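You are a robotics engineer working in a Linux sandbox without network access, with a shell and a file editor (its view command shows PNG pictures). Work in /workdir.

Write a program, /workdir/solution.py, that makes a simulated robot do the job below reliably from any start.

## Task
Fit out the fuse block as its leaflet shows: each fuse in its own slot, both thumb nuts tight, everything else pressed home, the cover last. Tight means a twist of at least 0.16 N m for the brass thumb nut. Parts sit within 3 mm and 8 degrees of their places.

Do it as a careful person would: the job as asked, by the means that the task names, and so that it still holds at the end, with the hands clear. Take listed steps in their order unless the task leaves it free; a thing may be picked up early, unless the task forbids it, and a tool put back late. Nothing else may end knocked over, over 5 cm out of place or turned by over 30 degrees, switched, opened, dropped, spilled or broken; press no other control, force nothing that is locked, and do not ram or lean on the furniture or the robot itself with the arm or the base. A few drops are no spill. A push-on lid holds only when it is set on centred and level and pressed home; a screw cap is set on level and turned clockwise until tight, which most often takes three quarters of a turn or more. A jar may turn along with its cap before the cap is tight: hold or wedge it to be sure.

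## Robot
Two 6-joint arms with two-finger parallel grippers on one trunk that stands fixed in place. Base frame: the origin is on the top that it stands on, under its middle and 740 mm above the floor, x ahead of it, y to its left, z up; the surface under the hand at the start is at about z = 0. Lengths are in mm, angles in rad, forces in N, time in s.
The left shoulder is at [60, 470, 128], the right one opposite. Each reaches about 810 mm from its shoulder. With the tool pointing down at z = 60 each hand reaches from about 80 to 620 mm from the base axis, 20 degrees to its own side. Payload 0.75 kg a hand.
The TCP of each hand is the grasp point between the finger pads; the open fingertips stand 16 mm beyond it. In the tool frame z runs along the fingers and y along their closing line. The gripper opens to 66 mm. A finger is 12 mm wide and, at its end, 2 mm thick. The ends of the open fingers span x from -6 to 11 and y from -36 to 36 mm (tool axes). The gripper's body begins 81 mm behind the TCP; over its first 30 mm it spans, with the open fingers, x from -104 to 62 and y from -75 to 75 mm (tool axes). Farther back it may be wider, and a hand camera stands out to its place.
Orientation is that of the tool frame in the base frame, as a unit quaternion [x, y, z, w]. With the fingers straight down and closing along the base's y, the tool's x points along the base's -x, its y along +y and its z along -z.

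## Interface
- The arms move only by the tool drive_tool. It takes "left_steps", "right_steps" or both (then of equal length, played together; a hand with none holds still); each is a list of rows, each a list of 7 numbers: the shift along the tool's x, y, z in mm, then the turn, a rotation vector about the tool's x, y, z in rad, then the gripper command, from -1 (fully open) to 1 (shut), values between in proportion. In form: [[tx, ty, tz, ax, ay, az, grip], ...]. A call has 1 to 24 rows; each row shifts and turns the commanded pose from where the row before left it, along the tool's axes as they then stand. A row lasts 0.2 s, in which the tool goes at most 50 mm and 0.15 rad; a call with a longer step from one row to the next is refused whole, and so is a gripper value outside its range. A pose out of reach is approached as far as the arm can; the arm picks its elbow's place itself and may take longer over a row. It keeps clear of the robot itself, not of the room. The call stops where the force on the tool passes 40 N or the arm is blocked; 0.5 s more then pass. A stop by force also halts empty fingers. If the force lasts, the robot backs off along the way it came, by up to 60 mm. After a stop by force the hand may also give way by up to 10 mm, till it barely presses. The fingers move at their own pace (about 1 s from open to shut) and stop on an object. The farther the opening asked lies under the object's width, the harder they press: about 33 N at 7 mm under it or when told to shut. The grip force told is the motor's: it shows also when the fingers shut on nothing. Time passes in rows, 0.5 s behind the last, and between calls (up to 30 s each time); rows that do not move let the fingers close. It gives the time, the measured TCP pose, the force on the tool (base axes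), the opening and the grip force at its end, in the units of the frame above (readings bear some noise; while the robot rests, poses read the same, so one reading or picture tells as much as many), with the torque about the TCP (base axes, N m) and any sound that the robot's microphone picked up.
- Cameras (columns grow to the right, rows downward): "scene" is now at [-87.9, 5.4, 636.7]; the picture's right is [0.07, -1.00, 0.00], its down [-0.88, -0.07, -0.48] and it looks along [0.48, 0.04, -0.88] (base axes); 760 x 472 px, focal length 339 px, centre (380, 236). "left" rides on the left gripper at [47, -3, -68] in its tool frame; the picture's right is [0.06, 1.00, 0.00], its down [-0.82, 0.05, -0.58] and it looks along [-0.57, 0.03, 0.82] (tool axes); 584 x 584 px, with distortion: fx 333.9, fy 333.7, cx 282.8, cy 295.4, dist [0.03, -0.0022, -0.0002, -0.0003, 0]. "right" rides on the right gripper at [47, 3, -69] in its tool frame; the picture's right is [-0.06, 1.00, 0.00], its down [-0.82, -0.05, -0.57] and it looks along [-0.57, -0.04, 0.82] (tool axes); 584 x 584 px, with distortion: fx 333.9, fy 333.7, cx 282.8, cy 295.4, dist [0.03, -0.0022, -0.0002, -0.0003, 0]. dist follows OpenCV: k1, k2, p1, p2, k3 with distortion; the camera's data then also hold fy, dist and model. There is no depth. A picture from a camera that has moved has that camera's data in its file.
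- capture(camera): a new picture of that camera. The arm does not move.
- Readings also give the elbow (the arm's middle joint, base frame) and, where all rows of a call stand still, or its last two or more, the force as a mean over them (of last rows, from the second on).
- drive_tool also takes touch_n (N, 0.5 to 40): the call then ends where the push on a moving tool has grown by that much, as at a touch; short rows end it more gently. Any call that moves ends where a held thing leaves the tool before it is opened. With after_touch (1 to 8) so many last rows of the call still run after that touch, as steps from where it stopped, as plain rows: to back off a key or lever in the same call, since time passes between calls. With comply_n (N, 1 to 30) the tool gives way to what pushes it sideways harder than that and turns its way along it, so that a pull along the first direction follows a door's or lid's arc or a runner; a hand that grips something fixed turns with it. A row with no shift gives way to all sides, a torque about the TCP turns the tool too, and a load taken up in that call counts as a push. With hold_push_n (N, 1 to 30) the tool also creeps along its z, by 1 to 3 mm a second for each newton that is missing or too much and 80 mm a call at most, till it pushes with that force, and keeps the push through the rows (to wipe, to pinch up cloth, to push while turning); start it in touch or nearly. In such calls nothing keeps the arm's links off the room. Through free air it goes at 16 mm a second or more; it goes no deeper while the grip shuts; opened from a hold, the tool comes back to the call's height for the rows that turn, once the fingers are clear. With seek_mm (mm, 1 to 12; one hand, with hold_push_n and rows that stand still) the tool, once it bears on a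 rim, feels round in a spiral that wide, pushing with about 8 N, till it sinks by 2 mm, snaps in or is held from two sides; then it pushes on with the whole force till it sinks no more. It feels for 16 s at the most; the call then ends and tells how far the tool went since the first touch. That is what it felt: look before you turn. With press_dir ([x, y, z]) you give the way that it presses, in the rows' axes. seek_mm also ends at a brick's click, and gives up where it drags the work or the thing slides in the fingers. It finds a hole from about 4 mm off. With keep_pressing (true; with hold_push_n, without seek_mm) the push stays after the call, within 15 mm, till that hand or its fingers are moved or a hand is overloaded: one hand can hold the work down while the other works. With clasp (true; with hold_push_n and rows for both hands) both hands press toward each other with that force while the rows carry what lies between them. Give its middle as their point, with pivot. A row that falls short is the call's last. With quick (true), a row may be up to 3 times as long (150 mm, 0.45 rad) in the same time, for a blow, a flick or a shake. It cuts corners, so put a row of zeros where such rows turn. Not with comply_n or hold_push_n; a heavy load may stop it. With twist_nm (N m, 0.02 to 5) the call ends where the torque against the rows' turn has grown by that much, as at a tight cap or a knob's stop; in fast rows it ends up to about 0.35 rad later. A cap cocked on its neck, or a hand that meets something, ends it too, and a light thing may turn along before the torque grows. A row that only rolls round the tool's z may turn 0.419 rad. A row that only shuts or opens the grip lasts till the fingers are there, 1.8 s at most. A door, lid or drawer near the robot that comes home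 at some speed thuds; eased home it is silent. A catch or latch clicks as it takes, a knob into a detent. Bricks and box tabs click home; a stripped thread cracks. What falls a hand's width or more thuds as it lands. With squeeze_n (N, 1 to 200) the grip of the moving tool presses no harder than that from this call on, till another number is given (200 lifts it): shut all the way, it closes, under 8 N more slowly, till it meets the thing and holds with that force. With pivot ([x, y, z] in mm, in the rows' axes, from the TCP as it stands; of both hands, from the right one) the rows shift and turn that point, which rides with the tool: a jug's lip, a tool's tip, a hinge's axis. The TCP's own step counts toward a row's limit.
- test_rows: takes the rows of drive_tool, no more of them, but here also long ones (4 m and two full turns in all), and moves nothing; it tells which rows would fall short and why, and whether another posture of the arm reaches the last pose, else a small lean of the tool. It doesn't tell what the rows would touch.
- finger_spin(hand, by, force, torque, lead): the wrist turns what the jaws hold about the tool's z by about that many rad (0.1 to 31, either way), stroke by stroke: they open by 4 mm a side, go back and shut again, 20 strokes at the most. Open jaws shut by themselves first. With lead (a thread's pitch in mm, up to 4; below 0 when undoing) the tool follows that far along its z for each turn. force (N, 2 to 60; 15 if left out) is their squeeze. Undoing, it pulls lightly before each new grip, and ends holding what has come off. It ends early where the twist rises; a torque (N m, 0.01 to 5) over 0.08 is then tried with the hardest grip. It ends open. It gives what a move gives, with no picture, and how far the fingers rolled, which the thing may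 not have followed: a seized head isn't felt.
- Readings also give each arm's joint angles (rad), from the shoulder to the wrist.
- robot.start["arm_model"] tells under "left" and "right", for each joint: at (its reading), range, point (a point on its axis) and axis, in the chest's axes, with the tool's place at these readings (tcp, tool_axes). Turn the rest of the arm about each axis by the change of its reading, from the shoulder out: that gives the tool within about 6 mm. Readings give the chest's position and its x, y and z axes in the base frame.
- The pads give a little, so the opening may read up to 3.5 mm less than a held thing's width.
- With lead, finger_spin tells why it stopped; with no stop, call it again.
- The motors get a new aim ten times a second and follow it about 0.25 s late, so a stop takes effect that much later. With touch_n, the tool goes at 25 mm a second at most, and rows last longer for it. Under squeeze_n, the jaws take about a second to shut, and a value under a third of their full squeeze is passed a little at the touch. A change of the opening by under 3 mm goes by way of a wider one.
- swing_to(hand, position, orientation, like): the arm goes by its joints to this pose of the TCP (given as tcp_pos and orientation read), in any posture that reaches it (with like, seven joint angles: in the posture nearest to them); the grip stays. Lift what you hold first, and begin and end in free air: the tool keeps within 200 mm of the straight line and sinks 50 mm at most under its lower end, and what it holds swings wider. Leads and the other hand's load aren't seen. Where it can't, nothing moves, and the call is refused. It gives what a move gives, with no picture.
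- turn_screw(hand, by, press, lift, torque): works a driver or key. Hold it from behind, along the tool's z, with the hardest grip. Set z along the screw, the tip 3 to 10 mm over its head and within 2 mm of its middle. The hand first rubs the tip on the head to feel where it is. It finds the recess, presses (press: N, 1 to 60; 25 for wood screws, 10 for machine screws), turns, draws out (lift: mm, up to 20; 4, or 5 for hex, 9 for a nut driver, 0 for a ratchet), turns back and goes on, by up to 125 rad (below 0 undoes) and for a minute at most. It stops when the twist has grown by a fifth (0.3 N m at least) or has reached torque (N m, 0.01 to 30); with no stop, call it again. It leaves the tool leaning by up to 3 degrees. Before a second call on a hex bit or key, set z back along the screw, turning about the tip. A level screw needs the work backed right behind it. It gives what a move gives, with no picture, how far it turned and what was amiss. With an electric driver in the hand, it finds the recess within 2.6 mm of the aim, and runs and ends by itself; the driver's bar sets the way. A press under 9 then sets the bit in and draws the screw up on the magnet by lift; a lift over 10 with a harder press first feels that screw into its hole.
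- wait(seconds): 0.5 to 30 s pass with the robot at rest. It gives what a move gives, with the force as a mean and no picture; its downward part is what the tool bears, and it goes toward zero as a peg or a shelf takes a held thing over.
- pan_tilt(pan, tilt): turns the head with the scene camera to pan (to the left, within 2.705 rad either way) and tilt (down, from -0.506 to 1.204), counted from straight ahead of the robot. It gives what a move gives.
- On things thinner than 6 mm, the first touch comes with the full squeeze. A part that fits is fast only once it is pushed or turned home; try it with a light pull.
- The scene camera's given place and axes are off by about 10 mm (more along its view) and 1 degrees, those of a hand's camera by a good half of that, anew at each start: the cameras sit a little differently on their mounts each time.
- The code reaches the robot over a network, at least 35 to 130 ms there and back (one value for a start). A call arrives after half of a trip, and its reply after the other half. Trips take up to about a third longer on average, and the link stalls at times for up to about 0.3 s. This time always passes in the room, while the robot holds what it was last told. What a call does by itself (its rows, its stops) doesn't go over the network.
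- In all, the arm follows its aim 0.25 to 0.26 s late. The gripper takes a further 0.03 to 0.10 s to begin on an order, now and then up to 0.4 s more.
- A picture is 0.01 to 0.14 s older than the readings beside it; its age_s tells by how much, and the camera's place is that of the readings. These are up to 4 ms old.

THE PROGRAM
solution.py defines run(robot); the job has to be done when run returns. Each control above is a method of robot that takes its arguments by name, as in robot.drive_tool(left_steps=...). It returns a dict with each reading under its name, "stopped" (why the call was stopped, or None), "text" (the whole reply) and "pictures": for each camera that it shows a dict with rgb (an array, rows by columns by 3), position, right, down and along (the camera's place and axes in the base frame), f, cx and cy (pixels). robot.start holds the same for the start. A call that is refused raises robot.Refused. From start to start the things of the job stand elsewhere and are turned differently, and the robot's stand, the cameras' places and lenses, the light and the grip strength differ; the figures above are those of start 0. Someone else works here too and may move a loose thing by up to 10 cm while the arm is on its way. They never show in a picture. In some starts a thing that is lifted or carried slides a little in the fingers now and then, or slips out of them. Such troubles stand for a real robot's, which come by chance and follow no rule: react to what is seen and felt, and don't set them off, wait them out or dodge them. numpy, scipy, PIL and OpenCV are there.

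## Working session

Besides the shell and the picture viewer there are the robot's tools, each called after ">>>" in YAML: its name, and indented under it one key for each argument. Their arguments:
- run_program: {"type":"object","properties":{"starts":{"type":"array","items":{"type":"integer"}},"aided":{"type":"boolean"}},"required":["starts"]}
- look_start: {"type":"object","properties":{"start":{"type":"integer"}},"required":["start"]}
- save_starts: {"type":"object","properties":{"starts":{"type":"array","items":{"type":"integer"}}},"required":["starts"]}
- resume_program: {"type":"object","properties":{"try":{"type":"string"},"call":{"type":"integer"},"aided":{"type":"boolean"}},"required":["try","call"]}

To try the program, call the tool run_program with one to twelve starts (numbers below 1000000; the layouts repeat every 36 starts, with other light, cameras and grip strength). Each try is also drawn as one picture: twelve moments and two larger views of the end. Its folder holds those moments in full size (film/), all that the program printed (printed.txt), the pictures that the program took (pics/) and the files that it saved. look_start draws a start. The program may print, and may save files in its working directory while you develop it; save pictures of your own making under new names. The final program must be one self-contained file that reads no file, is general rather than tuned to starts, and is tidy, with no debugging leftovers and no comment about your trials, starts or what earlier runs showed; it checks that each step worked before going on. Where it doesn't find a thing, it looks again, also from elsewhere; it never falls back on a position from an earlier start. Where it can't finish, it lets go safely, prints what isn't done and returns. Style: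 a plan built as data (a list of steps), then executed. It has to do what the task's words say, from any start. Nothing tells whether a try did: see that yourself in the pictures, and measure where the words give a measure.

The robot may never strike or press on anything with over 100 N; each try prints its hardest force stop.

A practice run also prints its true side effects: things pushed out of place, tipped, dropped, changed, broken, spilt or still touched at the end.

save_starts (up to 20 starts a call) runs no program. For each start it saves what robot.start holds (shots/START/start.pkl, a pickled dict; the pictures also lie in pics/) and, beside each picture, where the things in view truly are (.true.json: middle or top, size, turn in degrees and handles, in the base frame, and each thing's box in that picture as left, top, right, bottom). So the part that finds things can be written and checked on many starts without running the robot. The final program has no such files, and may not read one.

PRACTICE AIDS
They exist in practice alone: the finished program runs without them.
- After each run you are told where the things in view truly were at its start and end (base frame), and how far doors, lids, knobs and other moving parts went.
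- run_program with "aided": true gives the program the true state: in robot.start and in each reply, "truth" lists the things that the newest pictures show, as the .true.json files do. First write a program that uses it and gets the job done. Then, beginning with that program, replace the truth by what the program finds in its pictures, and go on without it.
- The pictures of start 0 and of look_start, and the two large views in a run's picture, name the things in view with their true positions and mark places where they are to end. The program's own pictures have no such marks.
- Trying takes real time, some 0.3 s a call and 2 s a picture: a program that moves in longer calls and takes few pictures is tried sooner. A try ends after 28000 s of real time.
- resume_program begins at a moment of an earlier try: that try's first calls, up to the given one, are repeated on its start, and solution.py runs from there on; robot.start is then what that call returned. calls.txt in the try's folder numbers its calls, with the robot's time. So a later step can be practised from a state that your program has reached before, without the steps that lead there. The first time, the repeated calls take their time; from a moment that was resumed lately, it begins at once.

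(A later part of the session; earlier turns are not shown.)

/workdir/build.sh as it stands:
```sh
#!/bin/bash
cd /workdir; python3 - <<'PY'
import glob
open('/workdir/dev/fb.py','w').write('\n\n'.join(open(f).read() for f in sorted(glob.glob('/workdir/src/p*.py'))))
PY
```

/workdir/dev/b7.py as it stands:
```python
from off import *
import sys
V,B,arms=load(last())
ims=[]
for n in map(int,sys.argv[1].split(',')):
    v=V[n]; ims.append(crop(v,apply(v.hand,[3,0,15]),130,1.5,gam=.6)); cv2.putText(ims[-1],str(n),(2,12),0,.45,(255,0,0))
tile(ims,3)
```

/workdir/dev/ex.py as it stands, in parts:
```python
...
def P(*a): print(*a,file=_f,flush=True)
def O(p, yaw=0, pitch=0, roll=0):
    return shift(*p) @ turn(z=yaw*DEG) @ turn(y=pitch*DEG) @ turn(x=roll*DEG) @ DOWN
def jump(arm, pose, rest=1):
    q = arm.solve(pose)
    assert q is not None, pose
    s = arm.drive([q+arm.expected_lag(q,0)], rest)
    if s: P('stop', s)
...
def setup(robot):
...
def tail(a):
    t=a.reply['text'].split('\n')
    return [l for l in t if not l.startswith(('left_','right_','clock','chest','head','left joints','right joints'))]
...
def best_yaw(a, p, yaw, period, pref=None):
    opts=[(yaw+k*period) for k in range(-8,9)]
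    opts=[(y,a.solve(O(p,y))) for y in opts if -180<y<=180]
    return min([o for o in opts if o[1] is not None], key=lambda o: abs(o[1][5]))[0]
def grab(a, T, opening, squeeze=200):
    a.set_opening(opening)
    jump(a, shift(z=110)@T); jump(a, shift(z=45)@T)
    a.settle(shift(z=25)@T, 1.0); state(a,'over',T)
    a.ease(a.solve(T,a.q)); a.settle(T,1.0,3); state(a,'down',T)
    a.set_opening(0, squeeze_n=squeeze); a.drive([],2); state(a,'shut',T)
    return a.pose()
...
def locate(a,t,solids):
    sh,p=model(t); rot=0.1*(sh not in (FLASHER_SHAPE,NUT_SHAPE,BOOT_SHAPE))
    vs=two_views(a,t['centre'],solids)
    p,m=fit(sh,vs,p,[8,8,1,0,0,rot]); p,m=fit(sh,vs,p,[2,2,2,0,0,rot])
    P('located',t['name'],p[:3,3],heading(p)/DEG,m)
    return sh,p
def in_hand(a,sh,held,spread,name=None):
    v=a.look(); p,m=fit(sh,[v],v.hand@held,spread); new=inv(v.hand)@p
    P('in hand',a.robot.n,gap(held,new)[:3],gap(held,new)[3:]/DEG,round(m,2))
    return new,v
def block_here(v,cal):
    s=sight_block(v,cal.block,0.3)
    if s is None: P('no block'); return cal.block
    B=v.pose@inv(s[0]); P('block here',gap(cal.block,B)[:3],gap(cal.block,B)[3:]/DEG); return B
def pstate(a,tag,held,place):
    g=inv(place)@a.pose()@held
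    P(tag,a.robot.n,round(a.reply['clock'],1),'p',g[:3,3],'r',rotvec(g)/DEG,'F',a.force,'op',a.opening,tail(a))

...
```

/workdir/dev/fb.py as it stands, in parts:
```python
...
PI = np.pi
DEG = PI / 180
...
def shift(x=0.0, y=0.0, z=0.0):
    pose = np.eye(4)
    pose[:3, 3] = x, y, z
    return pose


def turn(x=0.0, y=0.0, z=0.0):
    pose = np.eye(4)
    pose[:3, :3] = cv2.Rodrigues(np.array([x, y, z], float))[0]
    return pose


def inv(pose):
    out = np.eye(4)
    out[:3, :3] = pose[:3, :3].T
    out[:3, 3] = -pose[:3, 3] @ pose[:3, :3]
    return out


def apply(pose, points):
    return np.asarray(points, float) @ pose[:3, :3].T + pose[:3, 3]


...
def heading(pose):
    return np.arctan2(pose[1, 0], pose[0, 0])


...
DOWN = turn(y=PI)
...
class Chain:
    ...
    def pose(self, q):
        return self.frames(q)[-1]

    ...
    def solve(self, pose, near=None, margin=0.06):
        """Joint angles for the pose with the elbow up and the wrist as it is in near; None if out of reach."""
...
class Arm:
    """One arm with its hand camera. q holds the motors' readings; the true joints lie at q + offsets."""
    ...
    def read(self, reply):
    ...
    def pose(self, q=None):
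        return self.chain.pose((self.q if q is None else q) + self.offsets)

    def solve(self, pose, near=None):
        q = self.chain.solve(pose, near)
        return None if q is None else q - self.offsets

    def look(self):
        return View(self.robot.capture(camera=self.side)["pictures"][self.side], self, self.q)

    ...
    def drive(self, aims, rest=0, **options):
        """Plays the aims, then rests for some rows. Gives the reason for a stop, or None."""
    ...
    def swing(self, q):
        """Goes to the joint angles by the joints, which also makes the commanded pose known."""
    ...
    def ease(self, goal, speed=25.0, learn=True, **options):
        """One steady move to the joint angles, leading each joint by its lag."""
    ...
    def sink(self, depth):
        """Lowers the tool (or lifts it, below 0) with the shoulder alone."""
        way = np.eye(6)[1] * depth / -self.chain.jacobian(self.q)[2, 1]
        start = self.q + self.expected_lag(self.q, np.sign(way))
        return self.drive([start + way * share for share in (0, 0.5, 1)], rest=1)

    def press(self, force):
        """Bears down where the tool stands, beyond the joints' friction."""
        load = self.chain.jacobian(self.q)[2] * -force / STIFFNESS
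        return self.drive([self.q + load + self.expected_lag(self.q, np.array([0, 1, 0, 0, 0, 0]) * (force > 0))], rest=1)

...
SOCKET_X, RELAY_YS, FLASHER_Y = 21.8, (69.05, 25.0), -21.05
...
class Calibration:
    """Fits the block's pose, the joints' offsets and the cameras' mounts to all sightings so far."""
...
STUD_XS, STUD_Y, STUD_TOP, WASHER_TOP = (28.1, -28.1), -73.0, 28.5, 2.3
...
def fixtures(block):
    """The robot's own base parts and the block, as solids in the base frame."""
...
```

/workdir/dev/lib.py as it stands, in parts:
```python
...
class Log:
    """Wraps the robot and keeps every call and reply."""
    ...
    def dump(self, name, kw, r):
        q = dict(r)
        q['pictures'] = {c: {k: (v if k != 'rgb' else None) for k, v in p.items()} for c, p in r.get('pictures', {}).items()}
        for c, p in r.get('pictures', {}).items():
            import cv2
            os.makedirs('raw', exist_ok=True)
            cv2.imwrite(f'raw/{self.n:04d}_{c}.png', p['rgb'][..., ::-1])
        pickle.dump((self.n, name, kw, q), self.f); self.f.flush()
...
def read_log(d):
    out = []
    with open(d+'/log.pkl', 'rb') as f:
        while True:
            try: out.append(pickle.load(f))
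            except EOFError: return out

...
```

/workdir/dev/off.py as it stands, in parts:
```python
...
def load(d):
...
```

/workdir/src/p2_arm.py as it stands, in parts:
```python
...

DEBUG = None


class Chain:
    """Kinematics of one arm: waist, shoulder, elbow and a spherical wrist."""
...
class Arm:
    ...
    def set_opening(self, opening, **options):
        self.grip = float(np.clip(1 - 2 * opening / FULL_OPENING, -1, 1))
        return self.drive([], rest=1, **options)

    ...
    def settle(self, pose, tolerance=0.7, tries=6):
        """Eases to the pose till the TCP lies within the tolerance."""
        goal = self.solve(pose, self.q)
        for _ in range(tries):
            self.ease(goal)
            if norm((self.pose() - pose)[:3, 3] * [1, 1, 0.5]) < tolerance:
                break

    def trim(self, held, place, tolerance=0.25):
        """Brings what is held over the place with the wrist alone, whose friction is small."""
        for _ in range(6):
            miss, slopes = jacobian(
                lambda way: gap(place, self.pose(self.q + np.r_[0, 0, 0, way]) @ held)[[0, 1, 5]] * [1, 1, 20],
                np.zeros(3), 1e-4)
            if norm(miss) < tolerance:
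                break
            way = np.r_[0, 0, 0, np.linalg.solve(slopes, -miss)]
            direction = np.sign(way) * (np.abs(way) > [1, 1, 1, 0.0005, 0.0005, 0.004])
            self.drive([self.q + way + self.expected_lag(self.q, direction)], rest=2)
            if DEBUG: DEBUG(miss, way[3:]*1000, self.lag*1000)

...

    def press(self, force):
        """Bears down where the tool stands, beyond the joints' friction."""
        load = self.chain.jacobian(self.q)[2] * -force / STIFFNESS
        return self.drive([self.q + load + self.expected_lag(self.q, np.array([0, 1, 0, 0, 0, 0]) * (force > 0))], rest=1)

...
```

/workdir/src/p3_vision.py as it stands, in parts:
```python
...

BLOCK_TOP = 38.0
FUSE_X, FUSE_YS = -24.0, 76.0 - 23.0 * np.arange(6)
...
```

```bash
cd /workdir
python3 - <<'E'
s=open('/workdir/dev/ex.py').read()
s+='''
def cached(robot, d):
    rb = lib.Log(robot)
    L, R = Arm(rb, 'left'), Arm(rb, 'right')
    cal = Calibration([L, R]); c=pickle.load(open(f'/workdir/runs/{d}/cal.pkl','rb')); pickle.dump(c,open('cal.pkl','wb'))
    cal.values=c['values']; cal.block=c['block']
    for a in (L,R): a.offsets,a.mount,a.given_mount=c['arms'][a.side]; a.table_colour=c['table'][a.side]
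    R.swing(R.solve(O([330, -420, 280]))); L.swing(L.solve(O([330, 420, 280])))
    return rb,L,R,cal
'''
open('/workdir/dev/ex.py','w').write(s)
E
cat > /workdir/solution.py <<'E'
import sys; sys.path.insert(0, '/workdir/dev')
from ex import *
import fb
def run(robot):
    rb, L, R, cal = cached(robot,'016_start0')
    solids=fixtures(cal.block); a=L
    p=shift(120.66,240,0)@turn(z=149.6*DEG)
    yaw=best_yaw(a,p[:3,3]+[0,0,34],heading(p)/DEG,90)
    T=O(p[:3,3]+[0,0,34],yaw)@shift(-3.2)
    grab(a,T,50)
    held=inv(O([0,0,34])@shift(-3.2))
    jump(a,shift(z=100)@T)
    place=cal.block@shift(SOCKET_X,RELAY_YS[0],-11.5)@turn(z=-PI/2)
    jump(a,shift(z=70)@place@inv(held))
    a.swing(a.solve(shift(z=30)@place@inv(held),a.q))
    a.ease(a.solve(place@shift(0,3,16)@inv(held),a.q),15)
    a.sink(7); a.press(5); pstate(a,'touch',held,place)
    z=(inv(place)@a.pose()@held)[2,3]; held=held@shift(z=11.5-z); a.look()
    for off,push in (((2,0),5),((0,2),5),((-2.5,0),5),((0,-2),5),((2,2),8),((-2,2),8),((1.5,-1.5),8),((-3,-2),8),((2,0),30)):
        a.swing(a.solve(place@shift(*off,26)@inv(held),a.q))
        a.ease(a.solve(place@shift(*off,15)@inv(held),a.q),15)
        a.ease(a.solve(place@shift(*off,10.5)@inv(held),a.q),10,learn=False); pstate(a,'on %s'%(off,),held,place)
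        a.drive([],2,hold_push_n=push,seek_mm=4); pstate(a,'  seek',held,place)
    a.look()
E
```

```text
(no output)
```

>>> run_program:
  starts: [0]

```text
start 0: the program ran to its end; ended at 181 s after 54 calls; force stops 0; side effects: fb relay is still touched; picture: runs/017_start0/film.png
truly, at the start (base frame, mm): main fuse strip middle [224.0, -387.0, 7.0], turned 156.0 degrees; orange fuse middle [356.0, 230.0, 3.0], turned 151.0 degrees; red fuse middle [162.0, 361.0, 3.0], turned -107.0 degrees; blue fuse middle [213.0, 140.0, 8.0], turned -90.0 degrees; yellow fuse middle [333.0, 156.0, 3.0], turned 33.0 degrees; white fuse middle [105.0, -23.0, 3.0], turned -91.0 degrees; green fuse middle [273.0, 469.0, 3.0], turned 39.0 degrees; black relay middle [128.0, 239.0, 18.0], turned 149.0 degrees; black relay middle [126.0, 151.0, 18.0], turned -24.0 degrees; silver flasher can middle [334.0, 73.0, 22.0], turned 156.0 degrees; brass thumb nut middle [63.0, -55.0, 7.0], turned 157.0 degrees; red stud boot middle [286.0, -296.0, 7.0], turned 138.0 degrees; brass thumb nut middle [201.0, -244.0, 7.0], turned -157.0 degrees; red stud boot middle [203.0, -182.0, 7.0], turned -49.0 degrees; clear cover middle [391.0, -120.0, 48.0], turned 78.0 degrees; fuse rest middle [270.0, 305.0, 7.0], turned -90.0 degrees
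truly, at the end (base frame, mm): main fuse strip middle [224.0, -387.0, 7.0], turned 156.0 degrees; orange fuse middle [356.0, 230.0, 3.0], turned 151.0 degrees; red fuse middle [162.0, 361.0, 3.0], turned -107.0 degrees; blue fuse middle [213.0, 140.0, 8.0], turned -90.0 degrees; yellow fuse middle [333.0, 156.0, 3.0], turned 33.0 degrees; white fuse middle [105.0, -23.0, 3.0], turned -91.0 degrees; green fuse middle [273.0, 469.0, 3.0], turned 39.0 degrees; black relay middle [267.0, 74.0, 48.0], turned -180.0 degrees; black relay middle [126.0, 151.0, 18.0], turned -24.0 degrees; silver flasher can middle [334.0, 73.0, 22.0], turned 156.0 degrees; brass thumb nut middle [63.0, -55.0, 7.0], turned 157.0 degrees; red stud boot middle [286.0, -296.0, 7.0], turned 138.0 degrees; brass thumb nut middle [201.0, -244.0, 7.0], turned -157.0 degrees; red stud boot middle [203.0, -182.0, 7.0], turned -49.0 degrees; clear cover middle [391.0, -120.0, 48.0], turned 78.0 degrees; fuse rest middle [270.0, 305.0, 7.0], turned -90.0 degrees
```

```bash
cd /workdir; cat runs/017_start0/out.txt | cut -c1-420
```

```text
over 11.4 p [-0.1  -0.51 26.61] r [-0.27  0.01 -0.05] F [0.6 0.3 1.2] op 49.9 0.0 []
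down 14.5 p [ 0.71  0.44 -0.43] r [ 0.04 -0.2  -0.22] F [-0.1  1.3  0.4] op 49.9 0.1 []
shut 16.7 p [ 0.2   1.27 -1.05] r [ 0.44  0.01 -0.21] F [ 0.1  0.2 -1.1] op 26.7 33.1 []
touch 16 26.1 p [-0.1   2.52 11.16] r [-0.19  0.38 -0.29] F [-1.2  1.7  6.4] op 26.7 []
on (2, 0) 20 30.1 p [ 2.64 -0.54 11.67] r [ 0.07 -0.33 -0.  ] F [-0.2  0.7  3. ] op 26.7 []
  seek 21 47.0 p [ 3.23  1.03 11.8 ] r [ 0.46 -0.24  0.32] F [ 2.2 -3.2  5.9] op 26.7 ['the left tool went since the first touch: [1.6, -0.5, 0.0]']
on (0, 2) 24 50.9 p [ 0.4   3.26 11.8 ] r [ 0.1  -0.24 -0.17] F [-0.1 -0.4  5.3] op 26.7 []
  seek 25 64.1 p [-2.05 -0.13  6.12] r [ 0.19  0.28 -0.34] F [ 0.1 -0.4  5. ] op 26.7 ['the left tool went since the first touch: [-3.4, 2.1, -5.6]', 'stopped in row 2 (left hand): it sank and bears again, or is held from two sides; the commanded pose is now the measured one']
on (-2.5, 0) 28 68.0 p [-2.36  0.73 11.47] r [ 0.04 -0.02  0.16] F [0.1 0.7 1.4] op 26.7 []
  seek 29 85.7 p [-2.46 -0.05  5.59] r [-1.02 -0.12 -0.38] F [-5.7 -2.3  8.1] op 26.7 ['the left tool went since the first touch: [0.7, 0.0, -3.7]']
on (0, -2) 32 89.6 p [ 1.35 -2.05 11.62] r [ 0.25 -0.16  0.13] F [1.1 0.5 5.2] op 26.7 []
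  seek 33 102.0 p [-2.   -0.1   6.58] r [-0.79  1.14 -0.56] F [0.  0.9 4. ] op 26.7 ['the left tool went since the first touch: [2.7, 2.5, -5.1]', 'stopped in row 2 (left hand): it sank and bears again, or is held from two sides; the commanded pose is now the measured one']
on (2, 2) 36 105.7 p [ 2.42  1.8  11.79] r [ 0.12 -0.13 -0.15] F [ 0.2 -0.7  0.7] op 26.7 []
  seek 37 122.9 p [ 3.04  4.49 11.39] r [-0.12 -0.15 -0.47] F [-1.9  1.9  9.4] op 26.7 ['the left tool went since the first touch: [2.5, -0.1, -0.1]']
on (-2, 2) 40 126.8 p [-1.85  1.66 11.45] r [ 0.09 -0.01 -0.13] F [-0.4 -0.3  3.4] op 26.7 []
  seek 41 134.7 p [-1.99  0.03  6.02] r [ 0.97 -0.92  0.02] F [-0.2  0.8  2.2] op 26.7 ['the left tool went since the first touch: [-2.3, 0.7, -5.6]', 'stopped in row 2 (left hand): it sank and bears again, or is held from two sides; the commanded pose is now the measured one']
on (1.5, -1.5) 44 138.7 p [ 1.79 -0.73 11.66] r [ 0.12  0.06 -0.18] F [ 0.9 -2.2  4.3] op 26.7 []
  seek 45 155.9 p [-1.78 -0.14  5.6 ] r [ 0.03 -0.33 -0.05] F [-2.4  3.6 10.1] op 26.7 ['the left tool went since the first touch: [0.5, 4.4, -5.9]']
on (-3, -2) 48 159.6 p [-4.5  -2.   11.58] r [ 0.11  0.39 -0.2 ] F [0.2 0.9 2.6] op 26.7 []
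  seek 49 164.2 p [-1.86 -0.29  6.3 ] r [ 0.54 -0.47 -0.18] F [0.3 0.2 2.9] op 26.7 ['the left tool went since the first touch: [1.4, -1.5, -5.3]', 'stopped in row 2 (left hand): it sank and bears again, or is held from two sides; the commanded pose is now the measured one']
on (2, 0) 52 168.3 p [ 1.94 -0.28 11.43] r [ 0.1  -0.04 -0.15] F [-1.2  0.   8.6] op 26.7 []
  seek 53 180.8 p [-1.24 -0.16  0.73] r [ 0.22 -1.24 -0.15] F [ 0.3  0.4 -2.6] op 26.7 ['the left tool went since the first touch: [0.2, 4.0, -10.6]', 'heard: snap', 'stopped in row 2 (left hand): it sank and bears again, or is held from two sides; the commanded pose is now the measured one']
```

```bash
cd /workdir
sed -i 's/^BLOCK_TOP = 38.0/BLOCK_TOP = 40.0/' src/p3_vision.py
python3 - <<'E'
import re
p='/workdir/src/p2_arm.py'; s=open(p).read()
s=s[:s.index("    def trim(self")]+s[s.index("    def press(self"):]
s=s.replace("DEBUG = None\n\n\n","")
open(p,'w').write(s)
s=open('/workdir/dev/ex.py').read()
s+='''
def resumed(robot, d):
    log=lib.read_log(f'/workdir/runs/{d}'); now=robot.start
    class W:
        start={**log[0][3],**{k:v for k,v in now.items() if k!='pictures'}}; Refused=robot.Refused
        def __getattr__(self,n): return getattr(robot,n)
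    for c,p in W.start['pictures'].items(): p['rgb']=np.zeros((4,4,3),np.uint8)
    rb = lib.Log(W())
    L, R = Arm(rb, 'left'), Arm(rb, 'right')
    cal = Calibration([L, R]); c=pickle.load(open(f'/workdir/runs/{d}/cal.pkl','rb')); pickle.dump(c,open('cal.pkl','wb'))
    cal.values=c['values']; cal.block=c['block']
    for a in (L,R): a.offsets,a.mount,a.given_mount=c['arms'][a.side]; a.table_colour=c['table'][a.side]
    return rb,L,R,cal
def find(robot,name,k=0): return [t for t in robot.start['truth'] if name in t['name']][k]
def carry(a,place,held,high=40):
    jump(a,shift(z=max(0,150-a.pose()[2,3]))@a.pose())
    jump(a,shift(z=high+30)@place@inv(held))
    a.swing(a.solve(shift(z=high)@place@inv(held),a.q))
def down(a,place,held,z,speed=15,learn=True): return a.ease(a.solve(shift(z=z)@place@inv(held),a.q),speed,learn=learn)
def release(a,opening,up=50):
    a.press(0); a.set_opening(opening); a.drive([],1); a.ease(a.solve(shift(z=up)@a.pose(),a.q),60,learn=False)
'''
open('/workdir/dev/ex.py','w').write(s)
E
./build.sh
cat > /workdir/solution.py <<'E'
import sys; sys.path.insert(0, '/workdir/dev')
from ex import *
def run(robot):
    rb, L, R, cal = setup(robot)
    solids=fixtures(cal.block); a=R
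    sh,p=locate(a,find(robot,'strip'),solids)
    yaw=best_yaw(a,p[:3,3]+[0,0,20],heading(p)/DEG,180)
    grab(a,O(np.r_[p[:2,3],20],yaw)@shift(-3.2),40)
    held=inv(O([0,0,20])@shift(-3.2))
    place=cal.block@shift(0,STUD_Y,WASHER_TOP)
    carry(a,place,held,45)
    held,v=in_hand(a,sh,held,[1.5,0,0.3,0,0.02,0]); block_here(v,cal)
    down(a,place,held,31); pstate(a,'hover',held,place); a.look()
    down(a,place,held,24,10,False); pstate(a,'on',held,place)
    a.drive([],2,hold_push_n=10,seek_mm=4); pstate(a,'seek',held,place); a.look()
    if (inv(place)@a.pose()@held)[2,3]>2: down(a,place,held,-1,15,False); pstate(a,'lower',held,place)
    a.press(8); pstate(a,'press',held,place)
    release(a,35,70); a.look()
    sh,p=locate(a,find(robot,'nut',1),solids)
    grab(a,O(np.r_[p[:2,3],21],45),45)
    held=inv(O([0,0,21]))
    place=cal.block@shift(STUD_XS[0],STUD_Y,WASHER_TOP+1.6)
    carry(a,place,held,45)
    held,v=in_hand(a,sh,held,[1.5,0,0.3,0,0.0,0]); block_here(v,cal)
    down(a,place,held,30); pstate(a,'hover',held,place); a.look()
    down(a,place,held,23,10,False); pstate(a,'on',held,place)
    a.drive([],2,hold_push_n=6,seek_mm=4); pstate(a,'seek',held,place); a.look()
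    a.read(rb.finger_spin(hand='right',by=6.3,force=15,torque=0.2,lead=1.0)); pstate(a,'spin',held,place); a.look()
E
```

```text
(no output)
```

>>> run_program:
  starts: [0]
  aided: true

```text
start 0: the program ran to its end; ended at 175 s after 85 calls; force stops 1, the hardest at 47 N; side effects: none; picture: runs/018_start0/film.png
truly, at the start (base frame, mm): main fuse strip middle [224.0, -387.0, 7.0], turned 156.0 degrees; orange fuse middle [356.0, 230.0, 3.0], turned 151.0 degrees; red fuse middle [162.0, 361.0, 3.0], turned -107.0 degrees; blue fuse middle [213.0, 140.0, 8.0], turned -90.0 degrees; yellow fuse middle [333.0, 156.0, 3.0], turned 33.0 degrees; white fuse middle [105.0, -23.0, 3.0], turned -91.0 degrees; green fuse middle [273.0, 469.0, 3.0], turned 39.0 degrees; black relay middle [128.0, 239.0, 18.0], turned 149.0 degrees; black relay middle [126.0, 151.0, 18.0], turned -24.0 degrees; silver flasher can middle [334.0, 73.0, 22.0], turned 156.0 degrees; brass thumb nut middle [63.0, -55.0, 7.0], turned 157.0 degrees; red stud boot middle [286.0, -296.0, 7.0], turned 138.0 degrees; brass thumb nut middle [201.0, -244.0, 7.0], turned -157.0 degrees; red stud boot middle [203.0, -182.0, 7.0], turned -49.0 degrees; clear cover middle [391.0, -120.0, 48.0], turned 78.0 degrees; fuse rest middle [270.0, 305.0, 7.0], turned -90.0 degrees
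truly, at the end (base frame, mm): main fuse strip middle [244.0, -68.0, 50.0], turned 88.0 degrees; orange fuse middle [356.0, 230.0, 3.0], turned 151.0 degrees; red fuse middle [162.0, 361.0, 3.0], turned -107.0 degrees; blue fuse middle [213.0, 140.0, 8.0], turned -90.0 degrees; yellow fuse middle [333.0, 156.0, 3.0], turned 33.0 degrees; white fuse middle [105.0, -23.0, 3.0], turned -91.0 degrees; green fuse middle [273.0, 469.0, 3.0], turned 39.0 degrees; black relay middle [128.0, 239.0, 18.0], turned 149.0 degrees; black relay middle [126.0, 151.0, 18.0], turned -24.0 degrees; silver flasher can middle [334.0, 73.0, 22.0], turned 156.0 degrees; brass thumb nut middle [63.0, -55.0, 7.0], turned 157.0 degrees; red stud boot middle [286.0, -296.0, 7.0], turned 138.0 degrees; brass thumb nut middle [273.0, -68.0, 57.0], turned 82.0 degrees; red stud boot middle [203.0, -182.0, 7.0], turned -49.0 degrees; clear cover middle [391.0, -120.0, 48.0], turned 78.0 degrees; fuse rest middle [270.0, 305.0, 7.0], turned -90.0 degrees
```

```bash
cd /workdir; cat runs/018_start0/out.txt | cut -c1-520; grep -n capture runs/018_start0/calls.txt | tail -12 | cut -c1-60
```

```text
unreachable
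block [236.65   5.67   0.34]
located main fuse strip [ 219.13 -386.27   -1.24] -114.47601951196721 0.5379527570562468
over 63.3 p [-0.06 -0.17 24.98] r [ 0.01 -0.06 -0.16] F [-1.6  0.2  0. ] op 40.1 0.2 []
down 66.3 p [-0.8  -0.33 -0.76] r [-0.06  0.31 -0.07] F [-1.8 -1.2  0.2] op 40.1 0.0 []
shut 68.7 p [-0.04  0.23 -0.79] r [ 0.11  0.13 -0.11] F [1.  0.8 0.5] op 16.9 33.3 []
in hand 44 [ 0.21  0.   -0.03] [-0.    0.22 -0.  ] 0.67
block here [ 0.55 -0.34  0.26] [-0.   -0.02 -0.03]
hover 45 76.6 p [ 0.71  0.86 31.  ] r [ 0.11 -0.3   0.2 ] F [-0.5  0.1  0.9] op 16.9 []
on 47 78.6 p [ 0.36  0.15 25.47] r [-0.08 -0.09  0.1 ] F [-0.5 -0.4  1.1] op 16.9 []
seek 48 97.2 p [ 1.42 -1.18  0.4 ] r [ 1.22  0.38 -0.07] F [-3.4 -1.6 10.9] op 16.9 ['the right tool went since the first touch: [0.7, -1.9, -0.1]']
press 50 98.3 p [ 2.35 -0.84 -4.68] r [2.37 0.1  0.17] F [-0.6 -0.9 -0.5] op 16.9 ['stops so far: 1, the hardest at 47 N', 'stopped in row 2 (right hand): the force on the tool passed its limit at 47 N (the readings are from after the stop); the commanded pose is now the measured one']
located brass thumb nut [ 194.99 -243.82   -2.04] -157.0 0.631359424987084
over 123.5 p [-0.52 -0.22 24.79] r [-0.01  0.1  -0.08] F [-0.5 -0.1  0.3] op 44.7 0.0 ['stops so far: 1, the hardest at 47 N']
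down 128.6 p [-1.26 -0.85 -0.9 ] r [-0.05  0.25 -0.01] F [ 0.6  1.  -1.6] op 44.7 0.0 ['stops so far: 1, the hardest at 47 N']
shut 130.9 p [-1.33 -1.76 -0.78] r [-0.3   0.29  0.01] F [0.6 0.1 0.9] op 21.9 33.6 ['stops so far: 1, the hardest at 47 N']
in hand 78 [-2.02  0.    0.9 ] [-0.  0. -0.] 0.5
block here [ 0.55 -0.32  0.08] [0.09 0.22 0.04]
hover 79 138.2 p [-0.52  0.19 29.94] r [-0.02  0.18  0.29] F [-0.4  0.1  0.2] op 21.9 ['stops so far: 1, the hardest at 47 N']
on 81 140.2 p [-0.03  0.29 23.64] r [-0.05  0.15  0.18] F [0.8 0.5 0.9] op 21.9 ['stops so far: 1, the hardest at 47 N']
seek 82 158.4 p [0.49 0.07 4.02] r [ 0.8  -0.55 -2.07] F [0.2 2.5 6.7] op 21.9 ['the right tool went since the first touch: [-0.4, -0.2, -1.8]', 'stops so far: 1, the hardest at 47 N']
spin 84 174.4 p [ 0.26 -1.16  3.43] r [ -0.46  -0.26 -26.47] F [-0.2 -0.7  0.1] op 35.4 ['stops so far: 1, the hardest at 47 N', 'fingers rolled: 1.117', 'strokes: 2', 'stopped: the twist at the wrist rose to the torque asked for']
26:26 47.9 s capture
28:28 52.1 s capture
44:44 73.9 s capture
46:46 76.7 s capture
49:49 97.3 s capture
55:55 103.5 s capture
57:57 106.1 s capture
59:59 109.9 s capture
78:78 135.5 s capture
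80:80 138.4 s capture
83:83 158.5 s capture
85:85 174.5 s capture
```

```bash
cd /workdir
cd dev; python3 b7.py 46,49,55,80,83,85; python3 - <<'E'
import lib
log=lib.read_log('/workdir/runs/018_start0')
for n in (82,84): print(log[n][2], {k:log[n][3][k] for k in ('right_joint angles','right_torque','right_tcp_pos')})
E
```

```text
{'right_steps': [[0.0, 0.0, 0.0, 0.0, 0.0, 0.0, 1.0], [0.0, 0.0, 0.0, 0.0, 0.0, 0.0, 1.0]], 'hold_push_n': 6, 'seek_mm': 4} {'right_joint angles': [1.093, 0.396, 0.0, 1.56, 0.009, 1.15, 1.1], 'right_torque': [0.09, -0.05, 0.04], 'right_tcp_pos': [268.3, -65.0, 69.5]}
{'hand': 'right', 'by': 6.3, 'force': 15, 'torque': 0.2, 'lead': 1.0} {'right_joint angles': [1.094, 0.412, 0.0, 1.538, 0.005, 1.183, 1.529], 'right_torque': [0.03, -0.03, 0.02], 'right_tcp_pos': [268.4, -64.9, 68.8]}
```

View /workdir/view/a.png

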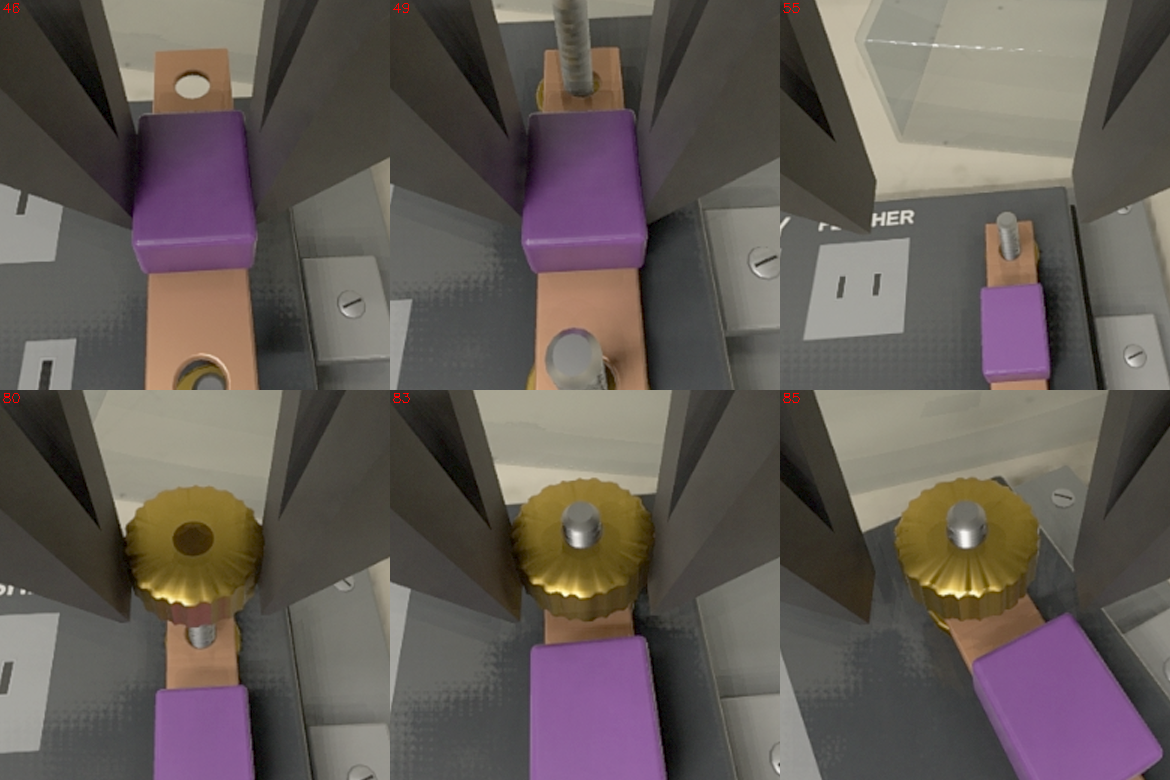

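```bash
cat > /workdir/solution.py <<'E'
import sys; sys.path.insert(0, '/workdir/dev')
from ex import *
def run(robot):
    rb, L, R, cal = resumed(robot,'018_start0'); a=R; a.grip=1.0
    place=cal.block@shift(STUD_XS[0],STUD_Y,WASHER_TOP+1.6)
    a.swing(a.q); pstate(a,'sync',np.eye(4),place)
    a.set_opening(30); a.drive([],1)
    a.settle(place@O([0,0,24.5]),0.5); pstate(a,'centre',np.eye(4),place)
    q0=a.q+a.lag
    def roll(by,**o):
        n=int(np.ceil(abs(by)/0.4)) if not o else int(np.ceil(abs(by)/0.2))
        r=rb.drive_tool(right_steps=[[0,0,0,0,0,by/n,a.grip]]*n,**o); aim=a.q+a.lag; aim[5]+=by*a.chain.sense; a.read(r); a.lag=aim-a.q
        if r['stopped']: a.lag=np.zeros(6)
        return r['stopped']
    roll(-0.75)
    for k in range(26):
        a.set_opening(0)
        s=roll(1.5,twist_nm=0.2)
        P(k,rb.n,round(a.reply['clock'],1),apply(inv(place),a.pose()[:3,3]),heading(a.pose()@DOWN)/DEG,a.opening,a.reply['right_torque'],a.lag*1000,tail(a)[1:])
        if k%4==0 or s: a.look()
        if s: break
        a.set_opening(29); roll(-1.5)
E
```

```text
(no output)
```

>>> resume_program:
  try: "018_start0"
  call: 83

```text
start 0: the program ran to its end; ended at 324 s after 117 calls; force stops 1, the hardest at 47 N; side effects: fb main is still touched; picture: runs/019_start0/film.png
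truly, at the start (base frame, mm): main fuse strip middle [224.0, -387.0, 7.0], turned 156.0 degrees; orange fuse middle [356.0, 230.0, 3.0], turned 151.0 degrees; red fuse middle [162.0, 361.0, 3.0], turned -107.0 degrees; blue fuse middle [213.0, 140.0, 8.0], turned -90.0 degrees; yellow fuse middle [333.0, 156.0, 3.0], turned 33.0 degrees; white fuse middle [105.0, -23.0, 3.0], turned -91.0 degrees; green fuse middle [273.0, 469.0, 3.0], turned 39.0 degrees; black relay middle [128.0, 239.0, 18.0], turned 149.0 degrees; black relay middle [126.0, 151.0, 18.0], turned -24.0 degrees; silver flasher can middle [334.0, 73.0, 22.0], turned 156.0 degrees; brass thumb nut middle [63.0, -55.0, 7.0], turned 157.0 degrees; red stud boot middle [286.0, -296.0, 7.0], turned 138.0 degrees; brass thumb nut middle [201.0, -244.0, 7.0], turned -157.0 degrees; red stud boot middle [203.0, -182.0, 7.0], turned -49.0 degrees; clear cover middle [391.0, -120.0, 48.0], turned 78.0 degrees; fuse rest middle [270.0, 305.0, 7.0], turned -90.0 degrees
truly, at the end (base frame, mm): main fuse strip middle [244.0, -69.0, 50.0], turned 90.0 degrees; orange fuse middle [356.0, 230.0, 3.0], turned 151.0 degrees; red fuse middle [162.0, 361.0, 3.0], turned -107.0 degrees; blue fuse middle [213.0, 140.0, 8.0], turned -90.0 degrees; yellow fuse middle [333.0, 156.0, 3.0], turned 33.0 degrees; white fuse middle [105.0, -23.0, 3.0], turned -91.0 degrees; green fuse middle [273.0, 469.0, 3.0], turned 39.0 degrees; black relay middle [128.0, 239.0, 18.0], turned 149.0 degrees; black relay middle [126.0, 151.0, 18.0], turned -24.0 degrees; silver flasher can middle [334.0, 73.0, 22.0], turned 156.0 degrees; brass thumb nut middle [63.0, -55.0, 7.0], turned 157.0 degrees; red stud boot middle [286.0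, -296.0, 7.0], turned 138.0 degrees; brass thumb nut middle [273.0, -68.0, 52.0], turned -53.0 degrees; red stud boot middle [203.0, -182.0, 7.0], turned -49.0 degrees; clear cover middle [391.0, -120.0, 48.0], turned 78.0 degrees; fuse rest middle [270.0, 305.0, 7.0], turned -90.0 degrees
```

```bash
cd /workdir; d=$(ls -d runs/* | tail -1); echo $d; cat $d/out.txt | cut -c1-420
```

```text
runs/019_start0
sync 1 159.4 p [-1.63 -0.25 26.02] r [  3.37 179.37   1.21] F [ 0.2  0.8 -2.8] op 21.8 ['stops so far: 1, the hardest at 47 N']
centre 5 163.8 p [-0.06 -0.07 23.96] r [  -0.36 -179.95   -0.06] F [0.2 0.3 1.2] op 29.7 ['stops so far: 1, the hardest at 47 N']
0 8 168.3 [ 2.42 -2.04 22.9 ] -42.275024995387454 22.3 [0.15, -0.08, 0.08] [ 2.   -9.6  -1.38  3.05 -3.94 11.73] []
1 13 175.2 [ 1.93 -1.73 22.39] -42.7496721673135 22.2 [0.11, -0.01, 0.03] [  2.4  -10.93  -1.08  -1.07  -3.8    5.41] []
2 17 181.2 [ 2.01 -1.74 21.87] -42.26771757511406 22.4 [0.12, -0.15, 0.04] [  2.33 -11.09  -2.69  -0.48  -1.09  13.53] []
3 21 186.9 [ 1.83 -1.63 21.98] -42.1251220215787 22.0 [0.19, -0.09, 0.05] [  2.17 -11.45  -1.68  -1.22  -2.48  16.15] []
4 25 192.8 [ 1.66 -1.81 22.09] -41.88675137129736 21.9 [0.14, -0.16, 0.06] [ 0.81 -9.56 -4.38  1.73 -0.   17.83] []
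5 30 198.6 [ 1.94 -1.91 22.28] -42.11761719434255 22.3 [0.21, -0.09, 0.06] [ 2.22 -9.37 -4.02 -0.08 -0.44 15.89] []
6 34 204.3 [ 1.84 -1.72 22.18] -41.87983360956258 22.0 [0.17, -0.07, 0.06] [ 1.77 -9.79 -3.68  0.02 -0.24 19.55] []
7 38 211.0 [ 2.24 -2.05 21.3 ] -42.09709805853509 22.1 [0.15, -0.17, 0.03] [  1.96 -11.31  -4.38   2.3    0.83  15.09] []
8 42 216.6 [ 2.21 -1.95 22.08] -41.87313164481285 22.2 [0.19, -0.16, 0.03] [  3.05 -10.78  -2.43  -0.76  -2.06  21.24] []
9 47 222.4 [ 1.83 -1.71 22.08] -41.90803025492734 22.7 [0.13, -0.1, 0.05] [ 1.57 -8.77 -5.68  0.45  2.62 18.7 ] []
10 51 228.9 [ 2.14 -1.84 22.88] -41.78287150154039 22.1 [0.2, -0.1, 0.09] [ 1.39 -9.88 -1.    2.69 -4.22 19.85] []
11 55 234.5 [ 2.12 -1.73 22.18] -41.515648513022626 21.9 [0.17, -0.12, 0.07] [  2.33 -10.06  -3.25   0.04  -0.2   26.47] []
12 59 240.8 [ 1.85 -1.8  22.01] -41.68207771495035 22.6 [0.2, -0.13, 0.04] [  1.41 -10.51  -3.1    1.17  -1.2   22.21] []
13 64 246.8 [ 2.03 -1.83 22.29] -41.77213366144599 21.9 [0.05, -0.03, 0.05] [  2.04 -10.62  -1.94   0.58  -2.72  21.49] []
14 68 253.6 [ 1.94 -1.61 22.87] -41.908932417822335 22.5 [0.19, -0.08, 0.05] [ 1.59 -9.37 -1.86  0.65 -2.51 18.63] []
15 72 260.6 [ 2.34 -1.73 21.98] -41.64719228649854 22.3 [0.18, -0.09, 0.07] [  1.85 -10.37  -3.44   2.25   0.68  22.85] []
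16 76 267.2 [ 1.95 -2.02 22.87] -41.74744727291506 22.5 [0.21, -0.11, 0.05] [ 2.37 -8.45 -3.38 -0.19 -2.17 22.54] []
17 81 273.3 [ 2.06 -1.9  22.69] -41.75956107487592 21.8 [0.2, -0.13, 0.04] [ 1.74 -9.24 -2.73  1.62 -2.14 21.01] []
18 85 279.0 [ 2.22 -1.84 22.59] -41.668564366520414 22.4 [0.16, -0.1, 0.05] [  2.39 -10.55  -0.96   0.65  -3.88  23.61] []
19 89 284.9 [ 2.23 -1.82 22.08] -41.51581844814112 21.8 [0.24, -0.11, 0.06] [  2.48 -10.15  -3.43   0.4   -0.07  26.47] []
20 93 290.7 [ 2.23 -2.09 21.89] -41.55042927690171 22.5 [0.22, -0.1, 0.09] [  2.6  -10.11  -4.22   0.79  -0.01  25.84] []
21 98 297.0 [ 2.24 -2.01 22.09] -41.51701949197638 22.3 [0.12, -0.02, 0.06] [  2.6  -10.92  -2.18   0.63  -2.61  26.48] []
22 102 303.6 [ 2.23 -1.91 22.09] -41.28349050213773 21.7 [0.19, -0.2, 0.06] [  2.41 -11.09  -1.9    0.81  -2.59  30.3 ] []
23 106 309.2 [ 2.41 -2.01 21.79] -41.43424844013613 22.0 [0.25, -0.12, 0.08] [  3.57 -11.68  -1.99  -0.88  -2.26  29.47] []
24 110 315.3 [ 2.44 -2.31 21.3 ] -41.655677865193354 22.0 [0.27, -0.14, 0.02] [  2.49 -11.37  -4.26   2.63  -0.03  23.2 ] []
25 115 321.1 [ 2.44 -1.92 21.72] -41.04615816637837 21.8 [0.14, -0.17, 0.08] [  2.09 -12.16  -1.46   2.61  -2.48  33.44] []
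```

```bash
cd /workdir; tail -3 runs/019_start0/calls.txt | cut -c1-200
cat > /workdir/solution.py <<'E'
import sys; sys.path.insert(0, '/workdir/dev')
from ex import *
def run(robot):
    rb, L, R, cal = resumed(robot,'018_start0'); a=R; a.grip=1-58/66
    place=cal.block@shift(STUD_XS[0],STUD_Y,WASHER_TOP+1.6)
    a.swing(a.solve(shift(z=45)@a.pose(),a.q))
    a.swing(a.solve(place@O([0,0,60],180+45)))
    a.settle(place@O([0,0,35],225),0.7); a.settle(place@O([0,0,23.5],225),0.7);pstate(a,'centre',np.eye(4),place); P(a.q)
    a.look()
    def roll(by,step=.4,rest=0,**o):
        n=int(np.ceil(abs(by)/step))
        r=rb.drive_tool(right_steps=[[0,0,0,0,0,by/n,a.grip]]*n+[[0]*6+[a.grip]]*rest,**o); aim=a.q+a.lag; aim[5]+=by*a.chain.sense; a.read(r); a.lag=aim-a.q
        if r['stopped']: a.lag=np.zeros(6)
        return r['stopped']
    def note(k): P(k,rb.n,round(a.reply['clock'],1),apply(inv(place),a.pose()[:3,3]),round(heading(a.pose()@DOWN)/DEG,1),a.opening,a.reply['right_finger_force'],a.reply['right_torque'],a.lag[5]*1000,tail(a)[1:])
    for k in range(12):
        a.set_opening(0,squeeze_n=8); h=a.q[5]
        s=roll(1.57,.2,twist_nm=0.1); note(k)
        if s: break
        a.set_opening(29); roll(-1.57)
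    a.look()
    for sq in (8,15,25,200):
        a.set_opening(29); a.settle(place@O([0,0,23.5],225),0.7)
        a.set_opening(0,squeeze_n=sq); note('shut %d'%sq)
        for k in range(8):
            roll(0.015 if k<6 else 0.1,rest=1); note(k)
        a.look()
E
```

```text
198 321.1 s drive_tool
199 323.0 s drive_tool
200 324.4 s drive_tool
```

>>> resume_program:
  try: "019_start0"
  call: 199

```text
start 0: the program ran to its end; ended at 425 s after 82 calls; force stops 0; side effects: fb nut is still touched; picture: runs/020_start0/film.png
truly, at the start (base frame, mm): main fuse strip middle [224.0, -387.0, 7.0], turned 156.0 degrees; orange fuse middle [356.0, 230.0, 3.0], turned 151.0 degrees; red fuse middle [162.0, 361.0, 3.0], turned -107.0 degrees; blue fuse middle [213.0, 140.0, 8.0], turned -90.0 degrees; yellow fuse middle [333.0, 156.0, 3.0], turned 33.0 degrees; white fuse middle [105.0, -23.0, 3.0], turned -91.0 degrees; green fuse middle [273.0, 469.0, 3.0], turned 39.0 degrees; black relay middle [128.0, 239.0, 18.0], turned 149.0 degrees; black relay middle [126.0, 151.0, 18.0], turned -24.0 degrees; silver flasher can middle [334.0, 73.0, 22.0], turned 156.0 degrees; brass thumb nut middle [63.0, -55.0, 7.0], turned 157.0 degrees; red stud boot middle [286.0, -296.0, 7.0], turned 138.0 degrees; brass thumb nut middle [201.0, -244.0, 7.0], turned -157.0 degrees; red stud boot middle [203.0, -182.0, 7.0], turned -49.0 degrees; clear cover middle [391.0, -120.0, 48.0], turned 78.0 degrees; fuse rest middle [270.0, 305.0, 7.0], turned -90.0 degrees
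truly, at the end (base frame, mm): main fuse strip middle [244.0, -69.0, 50.0], turned 90.0 degrees; orange fuse middle [356.0, 230.0, 3.0], turned 151.0 degrees; red fuse middle [162.0, 361.0, 3.0], turned -107.0 degrees; blue fuse middle [213.0, 140.0, 8.0], turned -90.0 degrees; yellow fuse middle [333.0, 156.0, 3.0], turned 33.0 degrees; white fuse middle [105.0, -23.0, 3.0], turned -91.0 degrees; green fuse middle [273.0, 469.0, 3.0], turned 39.0 degrees; black relay middle [128.0, 239.0, 18.0], turned 149.0 degrees; black relay middle [126.0, 151.0, 18.0], turned -24.0 degrees; silver flasher can middle [334.0, 73.0, 22.0], turned 156.0 degrees; brass thumb nut middle [63.0, -55.0, 7.0], turned 157.0 degrees; red stud boot middle [286.0, -296.0, 7.0], turned 138.0 degrees; brass thumb nut middle [273.0, -68.0, 51.0], turned 138.0 degrees; red stud boot middle [203.0, -182.0, 7.0], turned -49.0 degrees; clear cover middle [391.0, -120.0, 48.0], turned 78.0 degrees; fuse rest middle [270.0, 305.0, 7.0], turned -90.0 degrees
```

```bash
cd /workdir; d=$(ls -d runs/* | tail -1); echo $d; cat $d/out.txt | cut -c1-320
```

```text
runs/020_start0
centre 14 341.9 p [-0.84 -0.76 21.59] r [166.16  69.06  -0.27] F [0.3 2.6 0.3] op 29.0 ['stops so far: 1, the hardest at 47 N']
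[ 1.09  0.41  1.55  0.01  1.17 -2.87]
0 17 346.7 [-1.15  0.86 21.45] 136.0 22.6 8.5 [-0.02, 0.01, 0.05] 14.18034083826214 []
1 21 354.5 [-2.36  1.53 21.84] 139.9 22.8 7.5 [0.04, -0.04, -0.11] 0.0 ['stopped in row 8 (right hand): the torque grew by the amount asked; the commanded pose is now the measured one']
shut 8 30 367.9 [ 0.56  0.37 25.2 ] -134.8 22.7 8.7 [-0.08, -0.02, 0.07] 10.600994458671575 []
0 31 368.9 [ 0.57  0.36 25.2 ] -134.9 22.7 7.8 [0.03, -0.07, 0.05] 24.240482856115797 []
1 32 369.9 [ 0.87  0.57 25.39] -136.1 22.7 8.4 [-0.02, -0.02, 0.1] 18.061280832323057 []
2 33 370.9 [ 0.96  0.66 25.39] -136.9 22.6 8.9 [0.03, -0.01, 0.1] 19.44949366716875 []
3 34 371.9 [ 1.05  0.76 25.38] -137.6 22.6 8.3 [-0.1, -0.03, 0.12] 21.69648898957721 []
4 35 373.0 [ 1.15  0.87 25.38] -138.5 22.6 8.8 [-0.07, 0.04, 0.12] 22.04614306863606 []
5 36 374.0 [ 1.27  0.89 25.39] -139.3 22.7 8.9 [-0.07, -0.01, 0.08] 21.971733556059192 []
6 37 375.0 [ 2.25  1.48 25.37] -145.1 23.0 9.0 [-0.05, -0.01, 0.1] 20.14485538648003 []
7 38 376.0 [ 3.43  1.4  25.47] -150.9 22.4 7.1 [0.08, -0.05, 0.08] 20.87852166317683 []
shut 15 42 381.8 [-0.05 -0.36 24.65] -134.9 22.4 12.6 [-0.03, -0.01, 0.04] 6.225518677005493 []
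0 43 382.8 [-0.06 -0.36 24.65] -135.2 22.4 12.8 [-0.05, 0.01, 0.15] 14.623135597818582 []
1 44 383.8 [-0.03 -0.34 24.66] -136.1 22.4 12.5 [-0.05, 0.0, 0.16] 14.443671494904997 []
2 45 384.8 [-0.06 -0.36 24.65] -136.7 22.4 12.4 [-0.01, 0.06, 0.12] 17.340674874669393 []
3 46 385.8 [-0.14 -0.36 24.64] -137.9 22.4 12.3 [0.01, 0.05, 0.16] 11.641318330320782 []
4 47 387.1 [-0.14 -0.44 24.64] -138.5 22.4 12.0 [0.03, 0.02, 0.11] 16.91345208909345 []
5 48 388.1 [-0.23 -0.44 24.64] -139.4 22.4 12.7 [0.02, 0.01, 0.12] 14.38801421828595 []
6 49 389.1 [-1.03 -1.15 24.66] -144.9 22.9 13.1 [0.03, 0.0, 0.1] 20.604159320676274 []
7 50 390.1 [-1.53 -1.29 24.77] -150.8 22.7 14.8 [-0.02, 0.01, 0.12] 15.474965356065518 []
shut 25 59 401.1 [-0.07 -0.47 21.96] -134.6 22.0 22.7 [0.03, -0.04, -0.03] 6.998576664558165 []
0 60 402.1 [-0.06 -0.47 21.96] -134.9 22.0 22.6 [0.06, -0.05, 0.11] 18.109862188443238 []
1 61 403.1 [-0.04 -0.47 21.96] -135.7 22.0 22.3 [0.05, -0.11, 0.14] 17.838314516363862 []
2 62 404.2 [-0.14 -0.47 21.96] -136.4 22.0 22.5 [0.04, -0.03, 0.18] 19.530213542927832 []
3 63 405.2 [-0.05 -0.46 21.96] -137.4 21.9 21.9 [0.11, 0.05, 0.2] 17.79546467137738 []
4 64 406.2 [-0.05 -0.37 21.96] -138.2 21.9 22.7 [0.13, 0.12, 0.17] 18.104626121151934 []
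5 65 407.2 [-0.05 -0.37 21.96] -138.8 21.9 22.5 [0.11, 0.12, 0.18] 21.811322995432647 []
6 66 408.2 [ 0.06 -0.25 21.98] -144.5 21.9 22.3 [0.12, 0.06, 0.25] 22.25608804439183 []
7 67 409.2 [ 0.46 -0.03 21.97] -150.1 22.2 23.1 [-0.09, -0.05, 0.25] 26.762821196749442 []
shut 200 73 416.6 [ 0.33 -0.24 23.56] -134.6 22.5 32.9 [-0.02, -0.03, -0.05] 10.117802934085152 []
0 74 417.6 [ 0.24 -0.24 23.44] -134.8 22.5 33.4 [-0.09, -0.06, 0.16] 22.632535337240967 []
1 75 418.6 [ 0.24 -0.26 23.46] -135.6 22.5 33.5 [0.04, 0.1, 0.16] 24.12683311935071 []
2 76 419.6 [ 0.24 -0.35 23.46] -136.6 22.5 33.2 [0.05, 0.0, 0.15] 21.216960622770564 []
3 77 420.6 [ 0.13 -0.33 23.47] -137.3 21.9 33.2 [0.03, 0.05, 0.14] 24.504111303509823 []
4 78 421.7 [ 0.03 -0.37 23.45] -138.3 21.8 32.8 [0.01, 0.03, 0.15] 20.65348404766132 []
5 79 422.7 [ 0.04 -0.46 23.45] -139.2 21.8 33.0 [-0.02, 0.02, 0.12] 21.374396867188672 []
6 80 423.7 [ 0.13 -0.34 23.46] -144.8 21.9 33.4 [-0.02, 0.08, 0.21] 22.75181753742439 []
7 81 424.7 [ 0.54 -0.04 23.44] -150.3 22.0 33.0 [-0.1, 0.04, 0.34] 27.09754189383551 []
```

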